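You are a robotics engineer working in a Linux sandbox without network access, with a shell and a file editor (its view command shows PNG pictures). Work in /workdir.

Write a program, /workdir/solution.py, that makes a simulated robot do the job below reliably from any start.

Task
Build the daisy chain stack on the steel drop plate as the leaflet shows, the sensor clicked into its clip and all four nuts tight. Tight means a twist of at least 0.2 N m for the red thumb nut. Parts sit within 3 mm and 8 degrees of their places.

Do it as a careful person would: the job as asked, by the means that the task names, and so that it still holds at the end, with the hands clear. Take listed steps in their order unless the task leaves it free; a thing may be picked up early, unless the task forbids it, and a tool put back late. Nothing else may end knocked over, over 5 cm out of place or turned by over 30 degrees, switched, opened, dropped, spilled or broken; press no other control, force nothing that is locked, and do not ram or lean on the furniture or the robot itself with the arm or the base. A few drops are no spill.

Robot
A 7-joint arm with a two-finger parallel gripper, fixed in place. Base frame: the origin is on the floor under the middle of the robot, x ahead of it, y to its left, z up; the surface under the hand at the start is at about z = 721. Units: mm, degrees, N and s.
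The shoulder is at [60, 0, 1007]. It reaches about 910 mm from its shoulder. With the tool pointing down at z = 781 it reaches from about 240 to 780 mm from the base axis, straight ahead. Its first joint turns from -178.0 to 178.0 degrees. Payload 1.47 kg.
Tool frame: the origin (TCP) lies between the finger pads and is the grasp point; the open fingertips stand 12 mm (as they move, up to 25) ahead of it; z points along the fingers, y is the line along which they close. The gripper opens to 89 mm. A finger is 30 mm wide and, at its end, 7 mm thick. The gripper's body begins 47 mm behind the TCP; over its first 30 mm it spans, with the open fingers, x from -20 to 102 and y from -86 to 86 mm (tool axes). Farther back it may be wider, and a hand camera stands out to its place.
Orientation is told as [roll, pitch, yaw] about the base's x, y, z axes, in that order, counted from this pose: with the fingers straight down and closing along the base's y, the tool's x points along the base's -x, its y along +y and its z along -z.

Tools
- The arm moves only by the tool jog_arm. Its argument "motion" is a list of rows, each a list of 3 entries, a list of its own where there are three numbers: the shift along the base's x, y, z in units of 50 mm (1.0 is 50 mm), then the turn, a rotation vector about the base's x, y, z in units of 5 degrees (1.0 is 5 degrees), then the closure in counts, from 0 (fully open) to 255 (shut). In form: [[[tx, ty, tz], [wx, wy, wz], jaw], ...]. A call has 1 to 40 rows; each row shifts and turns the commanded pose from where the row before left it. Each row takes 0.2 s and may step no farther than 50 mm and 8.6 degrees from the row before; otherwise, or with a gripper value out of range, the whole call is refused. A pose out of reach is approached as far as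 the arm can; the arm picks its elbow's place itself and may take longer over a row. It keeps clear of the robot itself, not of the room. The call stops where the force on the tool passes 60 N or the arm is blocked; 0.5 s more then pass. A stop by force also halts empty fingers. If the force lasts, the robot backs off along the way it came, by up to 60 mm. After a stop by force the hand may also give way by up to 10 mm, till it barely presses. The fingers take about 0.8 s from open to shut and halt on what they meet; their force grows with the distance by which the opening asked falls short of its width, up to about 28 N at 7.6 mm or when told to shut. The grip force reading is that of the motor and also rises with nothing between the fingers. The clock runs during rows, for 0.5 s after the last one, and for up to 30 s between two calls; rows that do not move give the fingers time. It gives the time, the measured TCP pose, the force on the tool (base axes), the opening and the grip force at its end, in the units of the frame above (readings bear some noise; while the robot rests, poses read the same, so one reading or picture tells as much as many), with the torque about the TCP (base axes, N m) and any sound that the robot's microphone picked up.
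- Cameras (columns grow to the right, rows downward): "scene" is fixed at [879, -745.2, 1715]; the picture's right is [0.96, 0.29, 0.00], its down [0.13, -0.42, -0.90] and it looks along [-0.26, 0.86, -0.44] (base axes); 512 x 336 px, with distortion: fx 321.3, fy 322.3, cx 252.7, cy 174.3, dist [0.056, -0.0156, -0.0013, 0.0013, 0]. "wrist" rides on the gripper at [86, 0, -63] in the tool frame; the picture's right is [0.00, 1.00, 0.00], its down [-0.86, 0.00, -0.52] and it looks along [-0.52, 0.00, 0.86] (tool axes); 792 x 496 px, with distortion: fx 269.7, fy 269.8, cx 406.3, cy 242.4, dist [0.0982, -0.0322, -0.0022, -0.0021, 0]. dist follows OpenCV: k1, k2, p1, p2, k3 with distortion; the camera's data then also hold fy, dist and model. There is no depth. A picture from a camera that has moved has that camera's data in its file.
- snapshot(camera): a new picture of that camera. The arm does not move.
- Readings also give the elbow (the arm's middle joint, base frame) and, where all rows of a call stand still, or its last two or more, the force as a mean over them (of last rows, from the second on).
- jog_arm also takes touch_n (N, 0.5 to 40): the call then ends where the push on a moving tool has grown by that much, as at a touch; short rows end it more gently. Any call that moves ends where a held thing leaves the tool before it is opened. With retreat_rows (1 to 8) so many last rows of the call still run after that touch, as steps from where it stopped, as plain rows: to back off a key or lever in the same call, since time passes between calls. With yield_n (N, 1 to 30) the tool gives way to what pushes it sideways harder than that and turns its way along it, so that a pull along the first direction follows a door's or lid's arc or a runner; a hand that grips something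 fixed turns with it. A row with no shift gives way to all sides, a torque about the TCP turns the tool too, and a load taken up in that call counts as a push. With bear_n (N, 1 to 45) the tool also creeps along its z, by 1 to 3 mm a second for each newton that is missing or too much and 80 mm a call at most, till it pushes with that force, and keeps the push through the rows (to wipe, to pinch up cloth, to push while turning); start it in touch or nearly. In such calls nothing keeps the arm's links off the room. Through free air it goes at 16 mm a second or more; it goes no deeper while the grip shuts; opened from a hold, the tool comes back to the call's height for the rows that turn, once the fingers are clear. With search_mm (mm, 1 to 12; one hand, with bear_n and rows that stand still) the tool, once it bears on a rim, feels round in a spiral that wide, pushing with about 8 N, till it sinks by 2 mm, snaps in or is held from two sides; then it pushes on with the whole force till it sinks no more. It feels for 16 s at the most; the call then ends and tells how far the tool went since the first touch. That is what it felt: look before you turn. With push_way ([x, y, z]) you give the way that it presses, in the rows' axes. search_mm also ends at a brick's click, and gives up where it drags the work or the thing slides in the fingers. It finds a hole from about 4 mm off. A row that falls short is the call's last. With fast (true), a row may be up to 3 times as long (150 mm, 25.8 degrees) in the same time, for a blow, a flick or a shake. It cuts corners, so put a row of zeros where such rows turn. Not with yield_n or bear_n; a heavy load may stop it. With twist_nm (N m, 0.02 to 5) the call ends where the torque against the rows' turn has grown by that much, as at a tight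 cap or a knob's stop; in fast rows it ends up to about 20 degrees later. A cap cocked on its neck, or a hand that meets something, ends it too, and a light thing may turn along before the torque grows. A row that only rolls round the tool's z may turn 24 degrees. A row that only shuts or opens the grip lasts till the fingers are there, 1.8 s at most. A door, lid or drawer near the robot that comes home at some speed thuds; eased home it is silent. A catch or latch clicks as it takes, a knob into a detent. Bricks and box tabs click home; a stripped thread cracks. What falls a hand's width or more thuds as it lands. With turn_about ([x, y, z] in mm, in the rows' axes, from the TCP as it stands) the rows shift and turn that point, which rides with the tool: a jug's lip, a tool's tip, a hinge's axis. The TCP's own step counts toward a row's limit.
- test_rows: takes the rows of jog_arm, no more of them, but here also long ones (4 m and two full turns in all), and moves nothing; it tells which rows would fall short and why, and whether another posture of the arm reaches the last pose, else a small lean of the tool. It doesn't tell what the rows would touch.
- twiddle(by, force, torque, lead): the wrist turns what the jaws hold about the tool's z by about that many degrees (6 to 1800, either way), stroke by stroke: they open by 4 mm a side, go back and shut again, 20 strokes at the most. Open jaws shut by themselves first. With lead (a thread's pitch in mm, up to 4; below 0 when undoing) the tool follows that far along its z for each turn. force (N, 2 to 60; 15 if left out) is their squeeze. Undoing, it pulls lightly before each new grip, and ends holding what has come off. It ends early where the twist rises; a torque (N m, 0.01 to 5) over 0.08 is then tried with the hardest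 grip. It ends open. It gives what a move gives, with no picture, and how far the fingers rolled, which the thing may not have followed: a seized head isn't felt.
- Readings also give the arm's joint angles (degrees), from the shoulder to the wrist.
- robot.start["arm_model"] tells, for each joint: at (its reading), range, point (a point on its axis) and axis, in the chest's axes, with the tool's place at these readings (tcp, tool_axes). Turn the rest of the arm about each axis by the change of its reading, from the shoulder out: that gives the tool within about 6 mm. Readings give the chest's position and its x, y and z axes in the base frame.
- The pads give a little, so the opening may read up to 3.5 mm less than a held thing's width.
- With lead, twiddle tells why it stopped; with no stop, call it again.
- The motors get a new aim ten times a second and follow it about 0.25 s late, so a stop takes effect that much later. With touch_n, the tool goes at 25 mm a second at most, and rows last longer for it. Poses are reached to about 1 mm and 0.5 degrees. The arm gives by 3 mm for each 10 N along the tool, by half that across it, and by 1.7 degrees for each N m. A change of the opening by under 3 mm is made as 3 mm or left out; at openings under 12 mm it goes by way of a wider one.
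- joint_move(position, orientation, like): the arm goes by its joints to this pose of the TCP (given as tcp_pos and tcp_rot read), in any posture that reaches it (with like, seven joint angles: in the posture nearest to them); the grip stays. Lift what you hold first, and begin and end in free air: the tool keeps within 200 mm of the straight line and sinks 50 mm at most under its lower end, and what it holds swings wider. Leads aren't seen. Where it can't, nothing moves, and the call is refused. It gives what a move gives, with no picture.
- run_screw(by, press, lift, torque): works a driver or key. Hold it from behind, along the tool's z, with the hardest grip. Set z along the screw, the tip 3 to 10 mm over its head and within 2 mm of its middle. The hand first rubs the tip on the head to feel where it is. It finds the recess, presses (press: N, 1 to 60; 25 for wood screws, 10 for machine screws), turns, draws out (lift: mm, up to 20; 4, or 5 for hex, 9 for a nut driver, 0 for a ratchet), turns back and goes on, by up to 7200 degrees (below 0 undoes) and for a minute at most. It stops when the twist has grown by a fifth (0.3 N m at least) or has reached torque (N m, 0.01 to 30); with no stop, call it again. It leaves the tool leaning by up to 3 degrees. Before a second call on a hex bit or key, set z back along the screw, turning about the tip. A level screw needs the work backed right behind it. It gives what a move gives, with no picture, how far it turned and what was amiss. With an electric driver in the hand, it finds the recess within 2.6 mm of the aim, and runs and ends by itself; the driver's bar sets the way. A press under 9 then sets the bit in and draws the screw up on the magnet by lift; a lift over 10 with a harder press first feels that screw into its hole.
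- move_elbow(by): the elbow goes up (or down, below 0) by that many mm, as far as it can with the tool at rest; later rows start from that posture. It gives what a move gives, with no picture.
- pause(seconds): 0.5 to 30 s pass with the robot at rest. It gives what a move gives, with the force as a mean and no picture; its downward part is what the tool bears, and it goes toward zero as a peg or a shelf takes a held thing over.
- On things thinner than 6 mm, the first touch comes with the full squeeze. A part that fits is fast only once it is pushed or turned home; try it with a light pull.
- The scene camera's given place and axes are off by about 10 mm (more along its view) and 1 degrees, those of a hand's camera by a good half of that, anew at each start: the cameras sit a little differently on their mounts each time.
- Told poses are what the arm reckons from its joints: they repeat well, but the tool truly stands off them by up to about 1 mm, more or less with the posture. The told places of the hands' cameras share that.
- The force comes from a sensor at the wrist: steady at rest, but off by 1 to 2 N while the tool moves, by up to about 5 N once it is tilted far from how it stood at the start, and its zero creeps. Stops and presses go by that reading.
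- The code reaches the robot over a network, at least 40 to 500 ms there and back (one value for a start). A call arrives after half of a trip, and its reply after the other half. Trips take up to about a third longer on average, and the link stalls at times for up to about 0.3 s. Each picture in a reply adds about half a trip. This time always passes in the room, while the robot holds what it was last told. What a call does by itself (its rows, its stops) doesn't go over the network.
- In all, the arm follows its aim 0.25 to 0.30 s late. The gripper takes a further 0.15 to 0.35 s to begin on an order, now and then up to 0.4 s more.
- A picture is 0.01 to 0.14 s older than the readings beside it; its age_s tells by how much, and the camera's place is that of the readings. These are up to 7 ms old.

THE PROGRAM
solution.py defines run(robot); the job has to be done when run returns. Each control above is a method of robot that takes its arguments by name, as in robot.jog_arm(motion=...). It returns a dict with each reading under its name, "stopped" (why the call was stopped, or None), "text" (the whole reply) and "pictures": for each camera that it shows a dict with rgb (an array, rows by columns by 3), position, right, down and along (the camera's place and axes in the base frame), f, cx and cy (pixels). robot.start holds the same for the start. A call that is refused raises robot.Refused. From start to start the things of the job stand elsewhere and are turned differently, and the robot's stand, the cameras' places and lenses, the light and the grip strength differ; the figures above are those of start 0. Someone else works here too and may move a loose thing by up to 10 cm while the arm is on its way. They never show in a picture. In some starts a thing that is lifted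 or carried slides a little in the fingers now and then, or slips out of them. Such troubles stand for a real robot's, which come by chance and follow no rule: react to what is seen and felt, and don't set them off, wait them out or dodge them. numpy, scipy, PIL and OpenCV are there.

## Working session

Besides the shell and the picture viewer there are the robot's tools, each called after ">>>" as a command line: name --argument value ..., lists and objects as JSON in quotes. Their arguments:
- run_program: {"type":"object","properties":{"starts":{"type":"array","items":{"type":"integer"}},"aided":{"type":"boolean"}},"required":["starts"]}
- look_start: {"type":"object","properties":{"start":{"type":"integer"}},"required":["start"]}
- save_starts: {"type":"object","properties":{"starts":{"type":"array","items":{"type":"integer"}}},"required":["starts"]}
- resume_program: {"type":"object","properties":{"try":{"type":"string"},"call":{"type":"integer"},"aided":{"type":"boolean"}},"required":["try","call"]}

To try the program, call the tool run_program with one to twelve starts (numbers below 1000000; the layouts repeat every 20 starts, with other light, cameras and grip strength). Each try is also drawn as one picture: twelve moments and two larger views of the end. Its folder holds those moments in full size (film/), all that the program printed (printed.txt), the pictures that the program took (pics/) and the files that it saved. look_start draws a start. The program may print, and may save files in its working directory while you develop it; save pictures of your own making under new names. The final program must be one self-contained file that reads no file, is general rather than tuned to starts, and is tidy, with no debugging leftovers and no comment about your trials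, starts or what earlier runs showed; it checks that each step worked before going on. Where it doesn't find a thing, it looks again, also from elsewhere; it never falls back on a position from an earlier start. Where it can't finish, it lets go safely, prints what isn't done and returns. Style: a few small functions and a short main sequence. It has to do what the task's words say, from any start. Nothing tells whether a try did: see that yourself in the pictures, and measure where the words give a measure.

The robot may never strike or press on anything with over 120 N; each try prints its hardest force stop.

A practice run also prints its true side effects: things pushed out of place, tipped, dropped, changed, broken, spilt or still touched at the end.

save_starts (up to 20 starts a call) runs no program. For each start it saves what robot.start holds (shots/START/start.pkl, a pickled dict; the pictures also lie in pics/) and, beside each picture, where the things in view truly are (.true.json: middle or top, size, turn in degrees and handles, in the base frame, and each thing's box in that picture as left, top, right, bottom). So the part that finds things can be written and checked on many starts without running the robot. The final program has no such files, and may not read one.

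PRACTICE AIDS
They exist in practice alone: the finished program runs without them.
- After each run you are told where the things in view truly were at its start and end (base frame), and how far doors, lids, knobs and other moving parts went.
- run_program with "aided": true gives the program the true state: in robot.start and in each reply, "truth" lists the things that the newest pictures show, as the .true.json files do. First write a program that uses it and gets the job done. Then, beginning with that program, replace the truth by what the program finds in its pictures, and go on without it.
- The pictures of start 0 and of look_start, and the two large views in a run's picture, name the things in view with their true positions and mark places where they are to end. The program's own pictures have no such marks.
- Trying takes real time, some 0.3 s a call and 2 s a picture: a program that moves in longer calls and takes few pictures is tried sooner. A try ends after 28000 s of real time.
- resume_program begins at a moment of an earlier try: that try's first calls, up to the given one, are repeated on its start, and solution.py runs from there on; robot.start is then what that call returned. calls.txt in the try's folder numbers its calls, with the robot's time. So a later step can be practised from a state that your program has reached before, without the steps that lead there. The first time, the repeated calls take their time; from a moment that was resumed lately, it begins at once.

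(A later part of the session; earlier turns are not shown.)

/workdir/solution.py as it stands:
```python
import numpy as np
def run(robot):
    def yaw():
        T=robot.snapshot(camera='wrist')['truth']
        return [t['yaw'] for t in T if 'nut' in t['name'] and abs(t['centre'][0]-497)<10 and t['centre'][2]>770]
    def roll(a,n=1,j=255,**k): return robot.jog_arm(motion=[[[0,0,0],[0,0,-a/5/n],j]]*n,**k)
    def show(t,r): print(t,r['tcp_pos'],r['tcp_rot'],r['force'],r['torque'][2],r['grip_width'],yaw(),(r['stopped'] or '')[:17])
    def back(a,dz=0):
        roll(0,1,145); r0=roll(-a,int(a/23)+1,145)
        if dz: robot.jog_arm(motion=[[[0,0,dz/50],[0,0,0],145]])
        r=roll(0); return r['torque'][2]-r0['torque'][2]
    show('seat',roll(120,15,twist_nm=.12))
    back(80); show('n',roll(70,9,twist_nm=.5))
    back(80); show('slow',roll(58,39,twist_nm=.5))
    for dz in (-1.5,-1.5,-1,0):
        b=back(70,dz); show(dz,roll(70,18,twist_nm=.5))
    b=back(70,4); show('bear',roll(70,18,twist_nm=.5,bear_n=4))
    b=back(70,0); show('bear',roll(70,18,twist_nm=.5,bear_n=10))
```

View /tmp/a.png

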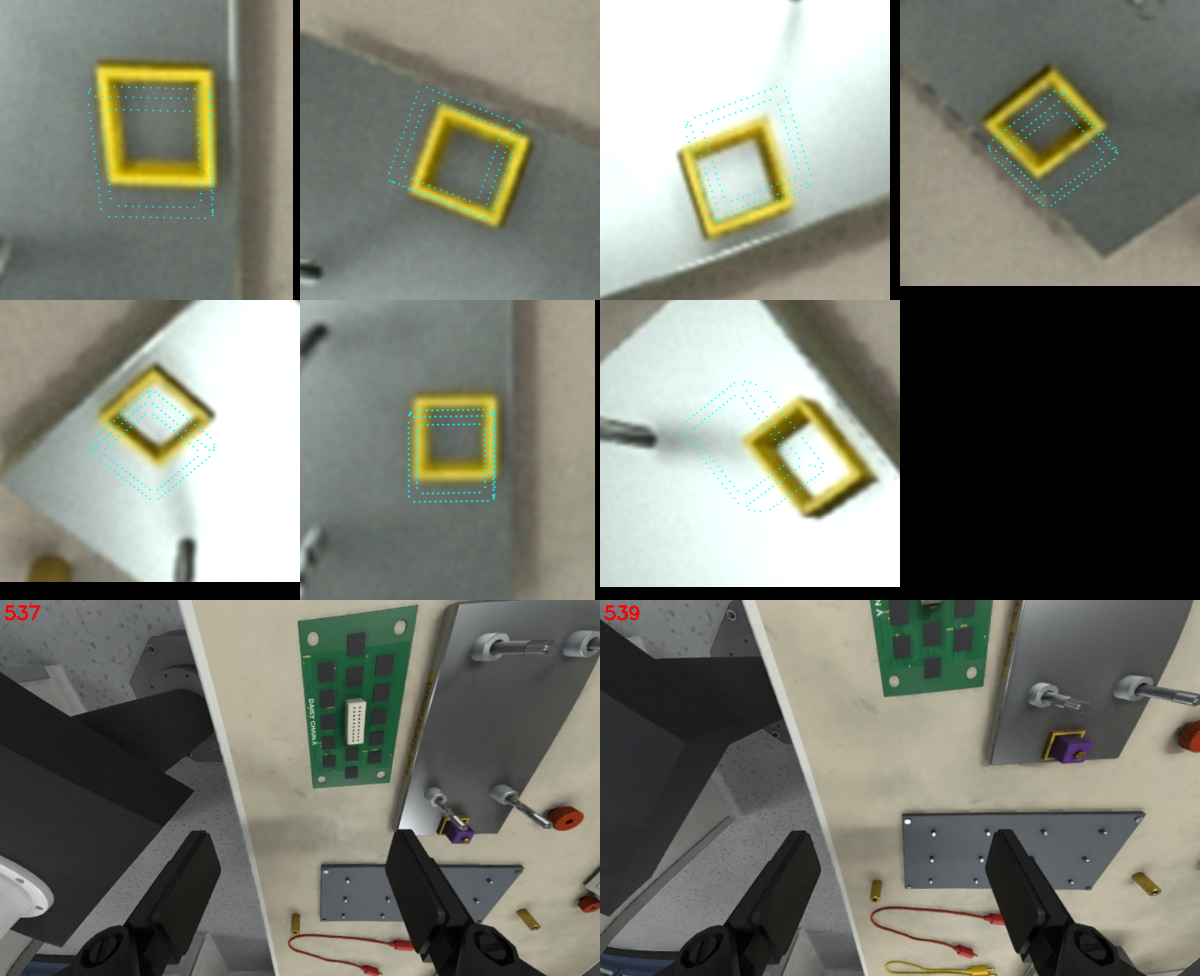

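```bash
cd /workdir; ls; ls dev; wc -l src/*; cat dev/mk.sh; cat src/a_shapes.py src/b_views.py
```

```text
dev
pics
runs
shots
solution.py
src
start0
C.py
L
M
P.py
base.py
ed.py
hook.py
lib.py
mk.sh
show.py
v0.py
v1.py
xlib.py
  230 src/a_shapes.py
  172 src/b_views.py
  169 src/c_find.py
  131 src/d_arm.py
  187 src/e_bench.py
  380 src/f_job.py
 1269 total
cd /workdir; cat src/*.py > solution.py; [ "$1" = final ] || cat dev/hook.py >> solution.py; python -c "import solution"
"""Builds the daisy chain stack on the steel drop plate.

The wrist camera finds each thing by matching a solid model of it to the edges in several
pictures; parts are then lowered into place by feel. Units: mm, degrees, N, N m.
"""
from copy import copy
from dataclasses import dataclass, replace
from functools import cached_property
from itertools import combinations, cycle, product

import cv2
import numpy as np
from scipy import ndimage
from scipy.optimize import least_squares
from scipy.spatial.transform import Rotation

# ---------------------------------------------------------------- geometry

UP = np.array([0.0, 0.0, 1.0])
SHOULDER = np.array([60.0, 0.0, 1007.0])
CAMERA = np.array([86.0, 0.0, -63.0])  # in the tool frame
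NOMINAL_BENCH = 721.0


def turn(axes, angles):
    return Rotation.from_euler(axes, angles, degrees=True).as_matrix()


def spin(vector):
    return Rotation.from_rotvec(vector, degrees=True).as_matrix()


def wrap(angle):
    return (angle + 180) % 360 - 180


def heading(vector):
    return np.degrees(np.arctan2(vector[1], vector[0]))


def azimuth(point):
    return heading(point - SHOULDER)


def radius(point):
    return np.hypot(*(point - SHOULDER)[:2])


def polar(distance, angle, z):
    return SHOULDER * [1, 1, 0] + turn("z", angle)[:, 0] * distance + UP * z


def hand(facing, lean=0.0):
    """Tool axes with the camera's side toward `facing` and the fingers leaning that way."""
    return turn("yz", [-lean, facing]) @ np.diag([1.0, -1.0, -1.0])


def hand_angles(axes):
    return wrap(heading(axes[:, 1]) + 90), heading([-axes[2, 2], axes[2, 0]])


def grid(centre, half, step):
    """A level square of points."""
    x, y = np.meshgrid(*[np.arange(-half, half + step / 2, step)] * 2)
    return centre + np.stack([x, y, 0 * x], -1)


def tip_reach(opening):
    """How far the fingertips stand ahead of the TCP."""
    return 25.2 - 0.0027 * (opening - 19) ** 2


def finger_points(opening):
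    """Points on the finger on the tool's +y side."""
    return np.array([(x, opening / 2 + out * np.interp(back, [0, 35, 45, 57], [7, 13, 21, 33]),
                      tip_reach(opening) - back)
                     for back, x, out in product(range(0, 70, 6), range(-15, 16, 6), (0, 1))])


def hand_points(*openings):
    """Points on the fingers, the gripper's body, the camera and the wrist."""
    fingers = [finger_points(opening) * [1, side, 1] for opening in openings for side in (1, -1)]
    body = [(x, y * np.interp(-z, [40, 60], [62, 84]), z)
            for x, y, z in product((-20, 20), np.linspace(-1, 1, 15), range(-40, -130, -12))]
    camera = [*product(range(40, 111, 14), range(-60, 61, 15), [-45])]
    wrist = [(50 * np.cos(w), 50 * np.sin(w), z)
             for w in np.radians(range(0, 360, 45)) for z in range(-90, -300, -40)]
    return np.vstack([*fingers, body, camera, wrist])


# ---------------------------------------------------------------- the things

def box(x, y, low, high, length, width):
    return "box", x, y, low, high, length / 2, width / 2


def rod(x, y, low, high, diameter):
    return "rod", x, y, low, high, diameter / 2, diameter / 2


@dataclass(frozen=True, eq=False)
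class Kind:
    """A sort of thing. Its solids are measured from the middle of its foot."""
    name: str
    solids: list  # the first one has the colour
    hue: tuple  # range in degrees; None for bare metal
    height: float
    grip_at: float = 0.0  # height of the point by which it is held
    covers: tuple = ()  # solids of other things that sit on it


HOLES = [(-56, 29), (56, 29), (-56, -29), (56, -29)]
CHIPS = [*product((-36, -18, 0, 18, 36), (-21, 21)), *product((-50, -31, 31, 50), (0,))]
BOARD_SOLIDS = ([box(0, 0, 0, 1.6, 132, 77), box(0, 0, 1.6, 16.6, 32, 13)]
                + [box(x, y, 2.2, 2.2, 12, 12) for x, y in CHIPS]
                + [rod(x, y, 1.6, 1.6, 8) for x, y in HOLES])
STACK_X, CLIP_X, PLATE_TOP, CLIP_TOP, POST_TOP = -16.0, 78.75, 14.0, 19.8, 60.6
POSTS = [(STACK_X + x, y) for x, y in HOLES]
CLIP_SIZES = [(PLATE_TOP, CLIP_TOP, 22.7, 22.7), (CLIP_TOP, CLIP_TOP, 18.3, 18.3)]
PLATE_SOLIDS = ([box(CLIP_X, 0, *size) for size in CLIP_SIZES]
                + [box(0, 0, PLATE_TOP, PLATE_TOP, 189, 101.5)]
                + [rod(x, y, PLATE_TOP, 58, 5.8) for x, y in POSTS]
                + [rod(x, y, POST_TOP, POST_TOP, 4.4) for x, y in POSTS])

GOLD = (25, 65)
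PLATE = Kind("steel drop plate", PLATE_SOLIDS, GOLD, POST_TOP)
CLIP = Kind("clip", [box(0, 0, *size) for size in CLIP_SIZES], GOLD, CLIP_TOP)
SENSOR = Kind("sensor", [box(0, 0, 0, 20, 16, 16), rod(0, 0, 20, 24, 5.5)], (245, 315), 24, 14)
SILVER = Kind("silver spacer", [rod(0, 0, 0, 12, 13.8), rod(0, 0, 12, 12, 7)], None, 12, 6)
BRASS = Kind("brass spacer", [rod(0, 0, 0, 24, 13.8), rod(0, 0, 24, 24, 7)], GOLD, 24, 12)
GREEN = Kind("green board", BOARD_SOLIDS, (95, 175), 16.6, 10)
BLUE = Kind("blue board", BOARD_SOLIDS, (195, 240), 16.6, 10)
NUT = Kind("thumb nut", [rod(0, 0, 5, 15, 24.2), rod(0, 0, 15, 15, 6.8), rod(0, 0, 0, 5, 13)],
           (-25, 22), 15, 9)
BOARDS = (GREEN, BLUE)


@dataclass(eq=False)
class Thing:
    kind: Kind
    axes: np.ndarray
    foot: np.ndarray
    score: float = 0.0

    def at(self, points):
        """Base-frame place of points given in the thing's own frame."""
        return self.foot + np.asarray(points) @ self.axes.T

    def local(self, points):
        return (points - self.foot) @ self.axes

    @property
    def middle(self):
        return self.at(UP * self.kind.height / 2)

    def seen_from(self, origin, axes):
        return replace(self, axes=axes.T @ self.axes, foot=(self.foot - origin) @ axes)

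    def carried_by(self, origin, axes):
        return replace(self, axes=axes @ self.axes, foot=origin + axes @ self.foot)

    def distance(self, points):
        """How far each of the points is from the thing."""
        local, gaps = self.local(points), []
        for shape, x, y, _, high, a, b in [*self.kind.solids, *self.kind.covers]:
            off = abs(local[:, :2] - [x, y])
            side = np.hypot(*off.T) - a if shape == "rod" else np.hypot(*(off - [a, b]).clip(0).T)
            gaps.append(np.hypot(side.clip(0), (abs(local[:, 2] - high / 2) - high / 2).clip(0)))
        return np.min(gaps, 0)


def filling(solid):
    """Points spread through a solid."""
    _, x, y, low, high, a, b = solid
    ring = [(np.cos(w), np.sin(w)) for w in np.radians(np.arange(0, 360, 15))]
    return np.array([(x + 0.85 * a * c, y + 0.85 * b * s, z)
                     for c, s in ring for z in np.linspace(low, high, 4)[1:]])


def hidden(solids, points, eye):
    """Which of the points do the solids hide from the eye?"""
    covered = np.zeros(len(points), bool)
    ray = eye - points + 1e-9
    for shape, x, y, low, high, a, b in solids:
        if high - low < 1:
            continue
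        origin = points - [x, y, (low + high) / 2]
        half = np.array([a, b, (high - low) / 2]) - 0.05
        enter, leave = (-np.sign(ray) * half - origin) / ray, (np.sign(ray) * half - origin) / ray
        if shape == "rod":
            square = (ray[:, :2] ** 2).sum(1)
            nearest = -(origin * ray)[:, :2].sum(1) / square
            chord = nearest ** 2 - ((origin[:, :2] ** 2).sum(1) - half[0] ** 2) / square
            chord = np.sign(chord) * np.sqrt(abs(chord))
            enter[:, :2], leave[:, :2] = (nearest - chord)[:, None], (nearest + chord)[:, None]
        covered |= np.maximum(enter.max(1), 0) < leave.min(1)
    return covered


def segment(start, end):
    """Points along a straight edge, each with the edge's direction."""
    way = np.subtract(end, start)
    length = np.linalg.norm(way)
    along = np.linspace(1.5, length - 1.5, int(min(length / 1.5, 30)))[:, None] / length
    return np.hstack([start + along * way, 0 * along + way / length])


def outline(kind, eye):
    """Points on the edges that the eye sees, and the edges' directions."""
    edges = []
    for shape, x, y, low, high, a, b in kind.solids:
        levels = (low, high) if high - low > 3 else (high,)
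        if shape == "box":
            corners = [(x + a, y + b), (x - a, y + b), (x - a, y - b), (x + a, y - b)]
            edges += [segment((*corners[i - 1], z), (*corners[i], z))
                      for i in range(4) for z in levels]
        else:
            w = np.linspace(0, 2 * np.pi, int(max(20, 4 * a)), endpoint=False)
            edges += [np.column_stack([x + a * np.cos(w), y + a * np.sin(w), z + 0 * w,
                                       -np.sin(w), np.cos(w), 0 * w]) for z in levels]
            side = np.arccos(a / max(a, np.hypot(eye[0] - x, eye[1] - y)))
            w = np.arctan2(eye[1] - y, eye[0] - x) + np.array([side, -side])
            corners = zip(x + a * np.cos(w), y + a * np.sin(w))
        if len(levels) == 2:
            edges += [segment((*corner, low), (*corner, high)) for corner in corners]
    edges = np.vstack(edges)
    edges = edges[~hidden([*kind.solids, *kind.covers], edges[:, :3], eye)]
    return edges[:, :3], edges[:, 3:]


# ---------------------------------------------------------------- pictures

BENCH_TINT = np.array([156.0, 152.0, 136.0], np.float32)  # pictures are balanced to this


def sample(image, pixels):
    """Image values at a list or a 2-D array of pixel positions."""
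    if pixels.ndim == 2:
        return sample(image, pixels[None])[0]
    return cv2.remap(image, pixels.astype(np.float32), None, cv2.INTER_LINEAR,
                     borderMode=cv2.BORDER_REPLICATE)


class View:
    """One wrist picture. `mount` corrects the camera's told place, `gain` its colours."""

    def __init__(self, picture, screens, mount, gain):
        self.rgb, self.gain = np.asarray(picture["rgb"]), gain
        self.screens = screens  # point clouds of what rides in front of the camera
        self.told_eye = np.array(picture["position"], float)
        self.told_axes = Rotation.from_matrix(
            np.column_stack([picture["right"], picture["down"], picture["along"]])).as_matrix()
        self.focal = np.array([picture["f"], picture.get("fy", picture["f"])])
        self.centre = np.array([picture["cx"], picture["cy"]])
        self.distortion = np.array(picture.get("dist", np.zeros(5)), float)
        self.masks = {}
        self.correct(mount)

    def correct(self, mount):
        self.eye = self.told_eye + self.told_axes @ mount[:3]
        self.axes = self.told_axes @ spin(mount[3:])

    def without_load(self):
        """The same view, with only the fingers masked."""
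        view = copy(self)
        view.screens = self.screens[:2]
        vars(view).pop("window", None)
        return view

    def project(self, points):
        q = (points - self.eye) @ self.axes
        x, y = (q[..., i] / np.maximum(q[..., 2], 1e-3) for i in (0, 1))
        k1, k2, p1, p2, k3 = self.distortion
        r2 = np.minimum(x * x + y * y, 2.6)
        scale = 1 + r2 * (k1 + r2 * (k2 + r2 * k3)) + 2 * (p1 * y + p2 * x)
        flat = np.stack([x * scale + p2 * r2, y * scale + p1 * r2], -1)
        return np.where(r2[..., None] < 2.6, flat * self.focal + self.centre, -99.0)

    @cached_property
    def window(self):
        """The part of the picture that is clear of the gripper."""
        mask = np.zeros(self.rgb.shape[:2], np.uint8)
        mask[4:-50, 4:-4] = 1
        for screen in self.screens:
            pixels = self.project(screen)
            hull = cv2.convexHull(pixels[pixels[:, 0] > -99].astype(np.int32))
            cv2.fillConvexPoly(mask, hull, 0)
            cv2.polylines(mask, [hull], True, 0, 5)
        return mask

    def shows(self, pixels):
        return sample(self.window, pixels) > 0

    @cached_property
    def image(self):
        return cv2.GaussianBlur((self.rgb * self.gain).astype(np.float32), (0, 0), 0.6)

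    @cached_property
    def grain(self):
        """Edge normals as doubled angles: of length 1 on a clear edge, 0 on a plain face."""
        gx, gy = (cv2.Scharr(self.image, -1, *d) / 32 for d in ((1, 0), (0, 1)))
        xx, yy, xy = (gx * gx).sum(2), (gy * gy).sum(2), (gx * gy).sum(2)
        power = xx + yy + 0.3 * cv2.GaussianBlur(xx + yy, (0, 0), 2) + 25
        return np.dstack([(xx - yy) / power, 2 * xy / power])

    def coloured(self, hue):
        """Where the picture shows the hue, or no colour at all for None."""
        if hue not in self.masks:
            h, s, v = cv2.split(cv2.cvtColor(self.image, cv2.COLOR_RGB2HSV))
            mask = s < 0.3 if hue is None else ((h - hue[0]) % 360 < hue[1] - hue[0]) & (s > 0.3)
            self.masks[hue] = np.float32(mask & (v > 25))
        return self.masks[hue]

    @cached_property
    def glints(self):
        """Small colourless things that stand out from what is around them."""
        grey = np.uint8(np.clip(110 * np.log1p(self.image.mean(2) / 30), 0, 255))
        contrast = cv2.absdiff(grey, cv2.medianBlur(grey, 51))
        return np.float32(np.clip((contrast - 10.0) / 40, 0, 1)) * self.coloured(None)

    @cached_property
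    def bare(self):
        """Where the picture shows the bare bench."""
        ratio = np.log(cv2.GaussianBlur(self.image, (0, 0), 1) / BENCH_TINT + 1e-3)
        light = ratio.mean(2)
        tint = np.linalg.norm(ratio - light[..., None], axis=2)
        plain = cv2.morphologyEx(light, cv2.MORPH_GRADIENT, np.ones((3, 3))) < 0.05
        patches, _ = ndimage.label(ndimage.binary_opening(plain & (tint < 0.06), iterations=2))
        return np.float32(patches == np.bincount(patches.ravel(), minlength=2)[1:].argmax() + 1)

    def edges_of(self, thing):
        """Visible edge points of a thing: place, pixel, normal and pixels per mm of shift."""
        points, ways = outline(thing.kind, thing.local(self.eye))
        points, ways = thing.at(points), ways @ thing.axes.T
        pixels = self.project(points)
        rates = np.stack([self.project(points + e) - pixels for e in np.eye(3)], -1)
        ways = np.einsum("nij,nj->ni", rates, ways)
        length = np.linalg.norm(ways, axis=1)
        seen = self.shows(pixels) & (length > 0.2 * np.linalg.norm(rates, axis=(1, 2)))
        normals = ways[seen, ::-1] * [1, -1] / length[seen, None]
        return points[seen], pixels[seen], normals, rates[seen]


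def from_above(views, points, layer):
    """layer(view) at the points, for each view; masked where the view doesn't show them."""
    pixels = [view.project(points) for view in views]
    return np.ma.array([sample(layer(view), p) for view, p in zip(views, pixels)],
                       mask=[~view.shows(p) for view, p in zip(views, pixels)])


# ---------------------------------------------------------------- camera calibration

MOUNT_SPREAD = np.array([5, 5, 9, 0.6, 0.6, 0.6])


def features(view):
    """Marks in the picture as seen from above: their rays (camera frame) and descriptors."""
    height = view.eye[2] - NOMINAL_BENCH
    points = grid(view.eye - UP * height, 1.3 * height, height / 300)
    pixels = view.project(points)
    grey = cv2.normalize(cv2.cvtColor(view.rgb, cv2.COLOR_RGB2GRAY), None, 0, 255, cv2.NORM_MINMAX)
    sift = cv2.SIFT_create(1200, contrastThreshold=0.015)
    inside = ((pixels > 6) & (pixels < np.array(grey.shape[::-1]) - 6)).all(2)
    marks, descriptors = sift.detectAndCompute(sample(grey, pixels), np.uint8(inside))
    places = points[0, 0] + np.array([(*mark.pt, 0) for mark in marks]) * height / 300
    rays = (places - view.eye) @ view.axes
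    return rays / np.linalg.norm(rays, axis=1, keepdims=True), descriptors


def crossings(views, pairs, rays, mount):
    """For pairs of rays: by how much they miss each other, where, and at what angle."""
    for view in views:
        view.correct(mount)
    eyes = np.array([view.eye for view in views])[pairs]
    a, b = np.einsum("nkij,nkj->kni", np.array([view.axes for view in views])[pairs], rays)
    normal, base = np.cross(a, b), eyes[:, 1] - eyes[:, 0]
    sine = np.linalg.norm(normal, axis=1) + 1e-9
    depth = (np.cross(base, b) * normal).sum(1) / sine ** 2
    return (base * normal).sum(1) / sine, eyes[:, 0] + a * depth[:, None], sine


def calibrate(views):
    """The camera's mount error and the bench's height, from marks seen in several views."""
    found = [features(view) for view in views]
    pairs, rays = [], []
    for i, j in combinations(range(len(views)), 2):
        for best, second in cv2.BFMatcher().knnMatch(found[i][1], found[j][1], k=2):
            if best.distance < 0.7 * second.distance:
                pairs.append((i, j))
                rays.append((found[i][0][best.queryIdx], found[j][0][best.trainIdx]))
    pairs, rays, mount = np.array(pairs), np.array(rays), np.zeros(6)
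    miss, places, sine = crossings(views, pairs, rays, mount)
    keep = (abs(miss) < 30) & (sine > 0.15) & (abs(places[:, 2] - NOMINAL_BENCH) < 120)
    pairs, rays = pairs[keep], rays[keep]
    for scale in (5, 1.5, 0.5):
        mount = least_squares(lambda m: np.r_[crossings(views, pairs, rays, m)[0], m / MOUNT_SPREAD],
                              mount, loss="cauchy", f_scale=scale).x
    miss, places, _ = crossings(views, pairs, rays, mount)
    heights = places[abs(miss) < 1, 2]
    return mount, heights[(abs(heights - heights[:, None]) < 2).sum(1).argmax()] - 1
```

```bash
cd /workdir; cat src/c_find.py src/d_arm.py
```

```text
# ---------------------------------------------------------------- matching models to pictures

FAINT, GOOD, SURE = 0.18, 0.28, 0.4  # scores of a match


def edge_offsets(view, thing, reach):
    """For each edge point: its place, pixels per mm, the real edge's offset and a weight."""
    points, pixels, normals, rates = view.edges_of(thing)
    if len(points) < 8:
        return None
    steps = np.arange(-reach - 1, reach + 1.1, 0.5)
    across = pixels[:, None] + steps[:, None] * normals[:, None]
    along = normals[:, None, ::-1] * [1, -1]
    profile = sum(sample(view.image, across + k * along) for k in (-1, 0, 1)) / 3
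    slope, steps = np.linalg.norm(profile[:, 2:] - profile[:, :-2], axis=2), steps[2:-2]
    peak = slope[:, 1:-1] * (slope[:, 1:-1] >= np.maximum(slope[:, :-2], slope[:, 2:]))
    best, row = (np.sqrt(peak) * np.exp(-(steps / reach) ** 2)).argmax(1), np.arange(len(peak))
    a, b, c = (slope[row, best + k] for k in range(3))
    offset = steps[best] + 0.25 * np.clip((c - a) / (2 * b - a - c + 1e-6), -1, 1)
    weight = peak[row, best] ** 2 / (b ** 2 + 144) / (1 + (4 * offset / reach) ** 2)
    return points, np.einsum("ni,nij->nj", normals, rates), offset, weight


def fit(views, things, spread, reaches=(4, 3, 2, 2), mount=None):
    """Moves the things onto the edges in the views; refines the mount, too, if one is given.

    spread tells how far they may plausibly shift along and turn about the base axes.
    """
    spreads = np.r_[np.tile(spread, len(things)), MOUNT_SPREAD * (mount is not None)] + 1e-4
    per_degree = np.array([1, 1, 1, *np.radians([1, 1, 1])])
    total = np.zeros(len(spreads))
    for reach in reaches:
        normal = np.diag(spreads ** -2.0)
        pull = -normal @ total
        for (i, thing), view in product(enumerate(things), views):
            if edges := edge_offsets(view, thing, reach):
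                points, rate, offset, weight = edges
                own = np.c_[rate, np.cross(points - thing.middle, rate)]
                camera = -np.c_[rate @ view.axes, np.cross(points - view.eye, rate) @ view.axes]
                jacobian = np.c_[own * per_degree, camera * per_degree]
                slots = np.r_[6 * i:6 * i + 6, -6:0]
                normal[np.ix_(slots, slots)] += jacobian.T @ (jacobian * weight[:, None])
                pull[slots] += jacobian.T @ (weight * offset)
        step = np.linalg.solve(normal, pull)
        total += step
        for thing, move in zip(things, step.reshape(-1, 6)):
            middle = thing.middle + move[:3]
            thing.axes = spin(move[3:]) @ thing.axes
            thing.foot = thing.foot + middle - thing.middle
        if mount is not None:
            mount += step[-6:]
            for view in views:
                view.correct(mount)


def edge_match(views, thing, shifts=np.zeros((1, 3))):
    """How well the thing's outline lies on real edges (0 to 1), for each shift of it."""
    total, count = np.zeros(len(shifts)), 20
    for view in views:
        _, pixels, normals, rates = view.edges_of(thing)
        if len(pixels):
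            doubled = np.c_[normals[:, 0] ** 2 - normals[:, 1] ** 2, 2 * normals.prod(1)]
            grain = sample(view.grain, pixels + (rates @ shifts.T).transpose(2, 0, 1))
            total += grain.reshape(len(shifts), -1) @ doubled.ravel()
            count += len(pixels)
    return total / count


def colour_match(views, points, hue):
    """The share of the points that show the hue."""
    share = from_above(views, points, lambda view: view.coloured(hue))
    return share.mean() if share.count() else 0.0


def rate(views, thing):
    """Scores the thing by its outline and its colour."""
    colour = colour_match(views, thing.at(filling(thing.kind.solids[0])), thing.kind.hue)
    thing.score = edge_match(views, thing)[0] * min(1.0, colour / (0.4 if thing.kind.hue else 0.7))
    return thing.score


def best_pose(views, poses, half, step, plane=np.eye(3)):
    """The best match among the poses, each shifted about along the plane's first two axes."""
    shifts = grid(np.zeros(3), half, step).reshape(-1, 3) @ plane.T
    scores = np.array([edge_match(views, pose, shifts) for pose in poses])
    pose, shift = np.unravel_index(scores.argmax(), scores.shape)
    return replace(poses[pose], foot=poses[pose].foot + shifts[shift], score=scores.max())


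def resting_poses(kind, spot, tumbled):
    """The ways a thing may rest at a spot of the bench."""
    if kind is CLIP or kind in BOARDS:
        yaws = range(0, 90, 10) if kind is CLIP else range(0, 180, 3)
        return [Thing(kind, turn("z", yaw), spot) for yaw in yaws]
    _, _, _, low, high, half, _ = kind.solids[0]
    turns = [(0, yaw) for yaw in (range(0, 90, 15) if kind is SENSOR else [0])]
    if tumbled or kind is SENSOR:
        turns += product([90], range(0, 360 if kind in (SENSOR, NUT) else 180, 15))
    if tumbled and kind is NUT:
        turns += [(180, 0), *product([40], range(0, 360, 20))]
    poses = []
    for (tilt, yaw), level in product(turns, (0, 6, PLATE_TOP) if tumbled else (0, 6)):
        axes, centre = turn("yz", [tilt, yaw]), (low + high) / 2
        height = {0: centre, 40: 11.5, 90: half, 180: high - centre}[tilt]
        poses.append(Thing(kind, axes, spot + UP * (level + height) - axes[:, 2] * centre))
    return poses


def likely_spots(views, kind, centre, half, count):
    """Spots of the bench over which something of the kind's colour and size shows."""
    step = 2.0
    _, _, _, low, high, size, _ = kind.solids[0]
    points = grid(centre, half, step)
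    layer = (lambda view: view.coloured(kind.hue)) if kind.hue else (lambda view: view.glints)
    seen = from_above(views, points + UP * (low + high) / 2, layer)
    share = np.float32(seen.sum(0).filled(0) / (seen.count(0) + 0.5))
    near, wide = (cv2.GaussianBlur(share, (0, 0), k * size / step) for k in (0.75, 1.5))
    blob = near if kind in BOARDS else wide if kind is CLIP else near - wide
    peaks = (blob == ndimage.maximum_filter(blob, 7)) & (blob > 0.005)
    return points[peaks][np.argsort(-blob[peaks])[:count]]


def turn_right_way(views, thing):
    """Settles which end of a sensor has the stud and which side of a board the label."""
    if thing.kind is SENSOR and thing.axes[2, 2] < 0.7:
        other = replace(thing, axes=thing.axes @ turn("x", 180), foot=thing.at(UP * 20))
        stud = filling(SENSOR.solids[1])
        return max(thing, other, key=lambda pose: colour_match(views, pose.at(stud), GOLD))
    if thing.kind in BOARDS:
        other = replace(thing, axes=thing.axes @ turn("z", 180))
        label = np.array([*product(range(-18, 19), (-34.5, -33.5, -32.5), [1.6])])
        return max(thing, other, key=lambda pose: from_above(
            views, pose.at(label), lambda view: view.image[..., 0]).mean())
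    return thing


def find(views, kind, centre, half, count, tumbled=False):
    """Things of a kind on the bench around `centre`, the best match first."""
    found = []
    for spot in likely_spots(views, kind, centre, half, count):
        near = [view for view in views if view.shows(view.project(grid(spot, 12, 24))).all()]
        near = sorted(near, key=lambda view: np.linalg.norm(view.eye - spot))[:4]
        if len(near) < 2:
            continue
        slack = (15, 1.5) if kind in BOARDS else (9, 1)
        thing = best_pose(near[:3], resting_poses(kind, spot, tumbled), *slack)
        thing = turn_right_way(near, thing)
        tilt = 0 if thing.axes[2, 2] > 0.99 else 5
        fit(near, [thing], [3, 3, 3, tilt, tilt, 5], (3, 2, 2))
        rate(near, thing)
        found.append(thing)
    found.sort(key=lambda thing: -thing.score)
    return [thing for i, thing in enumerate(found) if thing.score > GOOD
            and all(np.linalg.norm(thing.middle - other.middle) > 11 for other in found[:i])]


def find_plate(views, kind, centre, half):
    """The plate, found by way of its clip; None if it isn't in sight."""
    for clip in find(views, CLIP, centre, half, 25):
        turns = [clip.axes @ turn("z", side + off) for side in range(0, 360, 90)
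                 for off in range(-6, 7)]
        plate = best_pose(views[-5:], [Thing(kind, axes, clip.foot - axes[:, 0] * CLIP_X)
                                       for axes in turns], 2, 1)
        fit(views, [plate], [3, 3, 3, 0, 0, 2])
        if rate(views, plate) > GOOD:
            return plate
    return None


# ---------------------------------------------------------------- the arm

class Mishap(Exception):
    """An attempt went wrong; the step may be tried again."""


class Slip(Mishap):
    def __init__(self, part):
        super().__init__(f"the {part.kind.name} slipped out of the fingers")
        self.part = part


class Arm:
    """The robot, with the pose that it was last told (its aim) and the part that it holds."""

    def __init__(self, robot):
        self.robot, self.jaw, self.sounds = robot, 0, ""
        self.load = None  # the held part, in the tool frame
        self.load_sighting = 0.0  # where it showed in the picture when it was taken
        self.note(robot.start)
        self.forget_aim()

    def note(self, reply):
        self.reply = reply
        self.position = np.array(reply["tcp_pos"], float)
        self.axes = turn("xyz", reply["tcp_rot"]) @ np.diag([-1.0, 1.0, -1.0])
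        self.force, self.opening = np.array(reply["force"], float), reply["grip_width"]
        self.joints = reply["joint angles"]
        self.sounds += str(reply.get("heard", ""))

    def forget_aim(self):
        self.aim, self.aim_axes, self.readings = self.position, self.axes, 0

    @property
    def held(self):
        return self.load.carried_by(self.position, self.axes)

    def jog(self, rows, **options):
        """Runs the rows; tells whether they ended early."""
        for first in range(0, len(rows), 40):
            self.note(self.robot.jog_arm(motion=rows[first:first + 40], **options))
            if self.load and (self.opening < 6 or "left the tool" in str(self.reply["stopped"])):
                part, self.load = self.held, None
                self.forget_aim()
                raise Slip(part)
            if self.reply["stopped"]:
                return True
        return False

    def rows(self, start, start_axes, point, axes, step):
        """Rows of a straight move, turning the way that keeps the wrist within its range."""
        first, last = np.array(hand_angles(start_axes)), np.array(hand_angles(axes))
        for angles, middle in ((first, azimuth(start) - self.joints[6]), (last, azimuth(point))):
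            angles[0] = middle + wrap(angles[0] - middle)
        count = int(max(np.linalg.norm(point - start) / step, np.linalg.norm(last - first) / 7.5)) + 1
        path = [start_axes, *(hand(*a) for a in np.linspace(first, last, count + 1)[1:])]
        turns = [Rotation.from_matrix(b @ a.T).as_rotvec(degrees=True) for a, b in zip(path, path[1:])]
        return [[((point - start) / count / 50).tolist(), (w / 5).tolist(), self.jaw] for w in turns]

    def move(self, point, axes=None, step=40, **guard):
        """Goes straight to a pose, `step` mm a row; tells whether the guard felt a touch."""
        start, axes = self.aim, hand(*hand_angles(self.aim_axes if axes is None else axes))
        stopped = self.jog(self.rows(start, self.aim_axes, point, axes, step), **guard)
        self.aim, self.aim_axes = point, axes
        if "row's line" in self.reply["text"]:
            way = (point - start) / np.linalg.norm(point - start)
            self.aim = start + way * ((self.position - start) @ way)
        elif stopped or "out of reach" in self.reply["text"]:
            self.forget_aim()
            raise Mishap("the arm didn't get where it was sent")
        elif not guard:
            self.check_aim()
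        return stopped

    def check_aim(self):
        """In free air the readings scatter round the aim, so their running mean recovers it."""
        error = self.position - self.aim
        self.readings = 1 if abs(error).max() > 1.3 else min(self.readings + 1, 10)
        self.aim = self.aim + error / self.readings
        if abs(self.axes - self.aim_axes).max() > np.radians(0.8) or self.readings == 1:
            self.aim_axes = self.axes

    def feel(self, distance, force, step=1):
        """Goes up, or down below 0, till it meets that force; tells whether it did."""
        return self.move(self.aim + UP * distance, step=step, touch_n=force)

    def open(self, width):
        self.load, self.jaw = None, int(np.clip(255 * (1 - width / 88.7), 0, 255))
        self.jog([[[0, 0, 0], [0, 0, 0], self.jaw]])

    def shut(self):
        self.open(0)

    def roll(self, angle, step, **options):
        """Turns the hand clockwise as seen from above; tells whether it ended early."""
        count = int(abs(angle) / step) + 1
        stopped = self.jog([[[0, 0, 0], [0, 0, -angle / count / 5], self.jaw]] * count, **options)
        self.aim_axes = hand(hand_angles(self.axes)[0])
        return stopped

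    def can_reach(self, point, axes, height):
        """Can the arm get there by way of that height?"""
        above = np.array([*point[:2], height])
        rows = self.rows(self.aim, self.aim_axes, above, axes, 100)[:39]
        rows.append([((point - above) / 50).tolist(), [0, 0, 0], self.jaw])
        return "fall short" not in self.robot.test_rows(motion=rows)["text"]

    def raise_elbow(self):
        sideways = turn("z", azimuth(self.position))[:, 1]
        if abs((self.reply["elbow"] - SHOULDER) @ sideways) > 50:
            self.note(self.robot.move_elbow(by=200))

    def go_home(self):
        """Goes to a plain posture high over the bench."""
        angle = float(np.clip(azimuth(self.position), -30, 100))
        self.note(self.robot.joint_move(position=polar(450, angle, 1000).tolist(),
                                        orientation=[0, 0, wrap(angle - 180)],
                                        like=[angle, -5, 0, 115, 0, 70, 0]))
        self.forget_aim()


def within_reach(point, axes):
    """Is the pose one that the arm takes easily, with its wrist well off the bench?"""
    wrist = point - 247 * axes[:, 2]
    x, y, z = (wrist - SHOULDER) @ axes
    facing, lean = hand_angles(axes)
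    side = abs(wrap(facing - azimuth(point)))
    return (np.hypot(z, np.hypot(x, y) - 76) < 630 and radius(wrist) > 190
            and (side < 166 if lean < 42 else 70 < side < 135))
```

```bash
cd /workdir; cat src/e_bench.py
```

```text
# ---------------------------------------------------------------- the bench and what is on it

WORK_HALF = 560  # half the side of the square that is searched
STOCK = {SENSOR: 1, SILVER: 4, GREEN: 1, BRASS: 4, BLUE: 1, NUT: 4}
LEVEL = [2, 2, 0, 0, 0, 2]  # spread of a fit that keeps a thing at its height


class Bench:
    """What is known of the work place, and the ways of looking at it."""

    def __init__(self, arm):
        self.arm, self.z = arm, NOMINAL_BENCH
        self.mount, self.gain = np.zeros(6), np.ones(3)
        self.plate, self.parts = None, []
        self.cells = self.heights = None
        self.sweep_offsets = cycle([(0, 0), (-60, 12), (50, -10)])

    @property
    def centre(self):
        return polar(480, 45, self.z)

    def under(self, point):
        return np.array([*point[:2], self.z])

    def snap(self):
        arm = self.arm
        screens = [finger_points(arm.opening) * [1, side, 1] for side in (1, -1)]
        if arm.load:
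            _, _, _, _, high, a, b = arm.load.kind.solids[0]
            screens.append(arm.load.at([*product((-a, a), (-b, b), (0, high))]))
        return View(arm.robot.snapshot(camera="wrist")["pictures"]["wrist"],
                    [arm.position + screen @ arm.axes.T for screen in screens], self.mount, self.gain)

    def view_from(self, eye, axes):
        self.arm.move(eye - axes @ CAMERA, axes)
        return self.snap()

    def sweep(self):
        """Views of the whole work area, from other places each time."""
        self.arm.open(89)
        self.arm.go_home()
        out, round_by = next(self.sweep_offsets)
        stops = [(400 + out, angle, 1030, 15) for angle in (90, 65, 40, 15, -10)]
        stops += [(640 - abs(out), angle, 1060, 30) for angle in (0, 22, 44, 66, 88)]
        return [self.view_from(polar(distance, angle + round_by, z), hand(angle + round_by, lean))
                for distance, angle, z, lean in stops]

    def orbit(self, spot):
        """Views of one spot from all sides."""
        turns = [hand(azimuth(spot) + side, lean)
                 for side, lean in ((135, 0), (70, 30), (0, -10), (-70, 30), (-135, 0))]
        return [self.view_from(spot + axes @ [86, 0, -240], axes) for axes in turns]

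    def get_to_know(self):
        """Calibrates the camera and finds the plate, the parts and the free room."""
        views = self.sweep() + self.orbit(self.centre)
        self.mount, self.z = calibrate(views)
        cells = grid(polar(540, 45, self.z), 200, 5)
        self.gain *= BENCH_TINT / [np.ma.median(from_above(views, cells, lambda v: v.rgb[..., c]))
                                   for c in range(3)]
        self.plate = (find_plate(views, PLATE, self.centre, WORK_HALF)
                      or find_plate(self.sweep(), PLATE, self.centre, WORK_HALF))
        if not self.plate:
            raise Mishap("the steel drop plate wasn't found")
        self.take_stock(views, BOARDS)
        large = [self.plate, *self.parts]
        fit(views, large, [3, 3, 3, 0, 0, 2], (3, 2, 2, 2, 2), self.mount)
        self.z = np.mean([thing.foot[2] for thing in large if abs(thing.foot[2] - self.plate.foot[2]) < 2])
        self.take_stock(views, (SENSOR, SILVER, BRASS, NUT))
        self.carve(views)

    def touch_plate(self):
        """Sets all heights right by touching the plate with the fingertips."""
        arm = self.arm
        arm.open(19)
        self.travel(self.plate.at([STACK_X, 0, PLATE_TOP + tip_reach(19) + 7]), hand(azimuth(self.plate.foot)))
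        if not arm.feel(-14, 3):
            raise Mishap("the plate wasn't felt where it was seen")
        error = arm.position[2] - tip_reach(19) - PLATE_TOP - self.z
        self.z = self.plate.foot[2] = self.z + error
        self.rise()
        self.mount[:3] += error * UP @ self.snap().axes

    def take_stock(self, views, kinds):
        for kind in kinds:
            count = 110 if kind is SILVER else 3 * STOCK[kind] + 1
            found = find(views, kind, self.centre, WORK_HALF, count)
            if sum(thing.score > SURE for thing in found) < STOCK[kind] and kind not in BOARDS:
                found = find(views, kind, self.centre, WORK_HALF, count, tumbled=True)
            self.parts = [part for part in self.parts if part.kind is not kind]
            self.remember(self.loose(found)[:STOCK[kind] + 2])

    def loose(self, things):
        """Those of the things that aren't on the plate's posts."""
        posts = self.plate.at([(x, y, 0) for x, y in POSTS])
        return [thing for thing in things if np.hypot(*(posts - thing.middle).T[:2]).min() > 6]

    def remember(self, things):
        for thing in things:
            self.parts = [part for part in self.parts if part.kind is not thing.kind
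                          or np.linalg.norm(part.middle - thing.middle) > 11] + [thing]

    def add_to_stack(self, kind, seat):
        """Notes that a part now covers some of the plate."""
        x, y, z = seat
        covers = [(shape, u + x, v + y, low + z, high + z, a + 1, b + 1)
                  for shape, u, v, low, high, a, b in kind.solids if high > low]
        self.plate.kind = replace(PLATE, covers=(*self.plate.kind.covers, *covers))

    def carve(self, views):
        """Maps how high things may stand: a point is free if some view sees bare bench past it."""
        self.cells = grid(self.centre, WORK_HALF, 4)
        self.heights = np.full(self.cells.shape[:2], 200, np.float32)
        for height in (160, 125, 100, 80, 62, 46, 32, 20, 12, 6, 0):
            bare = from_above(views, self.cells + UP * height, lambda view: view.bare)
            self.heights[bare.sum(0).filled(0) > 0.9] = height

    def crowding(self, points):
        """A cost for having the hand's points there: high near known things, mild near others."""
        tops = sample(self.heights, (points - self.cells[0, 0])[:, :2] / 4)
        cost = 30 * np.clip((self.z + tops - points[:, 2]) / 6, 0, 1).mean()
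        for thing in [self.plate, *self.parts]:
            cost += 0.3 * max(0.0, 9 - thing.distance(points).min()) ** 2
        return cost + 0.03 * max(0.0, np.hypot(*(points - SHOULDER).T[:2]).max() - 720)

    def free_spots(self, room):
        """Spots of bare bench in easy reach, with about that much room round them."""
        gaps = 4 * ndimage.distance_transform_edt(self.heights == 0)[::6, ::6].ravel()
        spots = np.array([self.under(cell) for cell in self.cells[::6, ::6].reshape(-1, 3)])
        for thing in [self.plate, *self.parts]:
            gaps = np.minimum(gaps, thing.distance(spots))
        awkward = np.array([max(0, abs(radius(spot) - 470) - 120) for spot in spots])
        way = np.linalg.norm(spots - self.arm.position, axis=1)
        return spots[np.argsort((room - gaps).clip(0) + 0.3 * awkward + 0.01 * way)[:12]]

    @property
    def clear_height(self):
        load = self.arm.load
        return self.z + (150 if load and load.kind in BOARDS else 115)

    def choose(self, poses, points):
        """The reachable one of the poses (cost, point, axes) that leaves the hand most room."""
        poses = [(cost + self.crowding(point + points @ axes.T), point, axes)
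                 for cost, point, axes in poses if within_reach(point, axes)
                 and within_reach(np.array([*point[:2], self.clear_height]), axes)]
        for _, point, axes in sorted(poses, key=lambda pose: pose[0])[:30]:
            if self.arm.can_reach(point, axes, self.clear_height):
                return point, axes
        raise Mishap("it is out of reach")

    def rise(self):
        if self.arm.aim[2] < self.clear_height - 3:
            self.arm.move(np.array([*self.arm.aim[:2], self.clear_height]), step=25)

    def travel(self, point, axes):
        """Goes to a pose over the top of everything."""
        self.rise()
        self.arm.move(np.array([*point[:2], max(point[2], self.clear_height)]), axes)
        if point[2] < self.clear_height:
            self.arm.move(point, step=20)

    def look_at(self, spot, axes, sides):
        """Views from over a spot, with the hand that far to its sides."""
        views = []
        for side in sides:
            angle = azimuth(spot) + np.degrees(side / radius(spot))
            self.travel(polar(radius(spot), angle, self.clear_height), axes)
            views.append(self.snap())
        return views

    def follow_plate(self, spot, axes, sides):
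        """Brings the plate's pose up to date; it is loose and may have been moved."""
        views = self.look_at(spot, axes, sides)
        plate = best_pose(views, [replace(self.plate, axes=self.plate.axes @ turn("z", off))
                                  for off in range(-4, 5)], 6, 1)
        fit(views, [plate], LEVEL, (3, 2, 2))
        for sides in ((130, 0, -130), (-200, -70, 70, 200)):
            if plate and rate(views, plate) > GOOD:
                break
            views = self.look_at(self.plate.foot, hand(azimuth(self.plate.foot), 20), sides)
            plate = find_plate(views, self.plate.kind, self.plate.foot, 260)
        if not plate:
            raise Mishap("the plate is out of sight")
        self.plate = replace(plate, foot=self.under(plate.foot))
        return views
```

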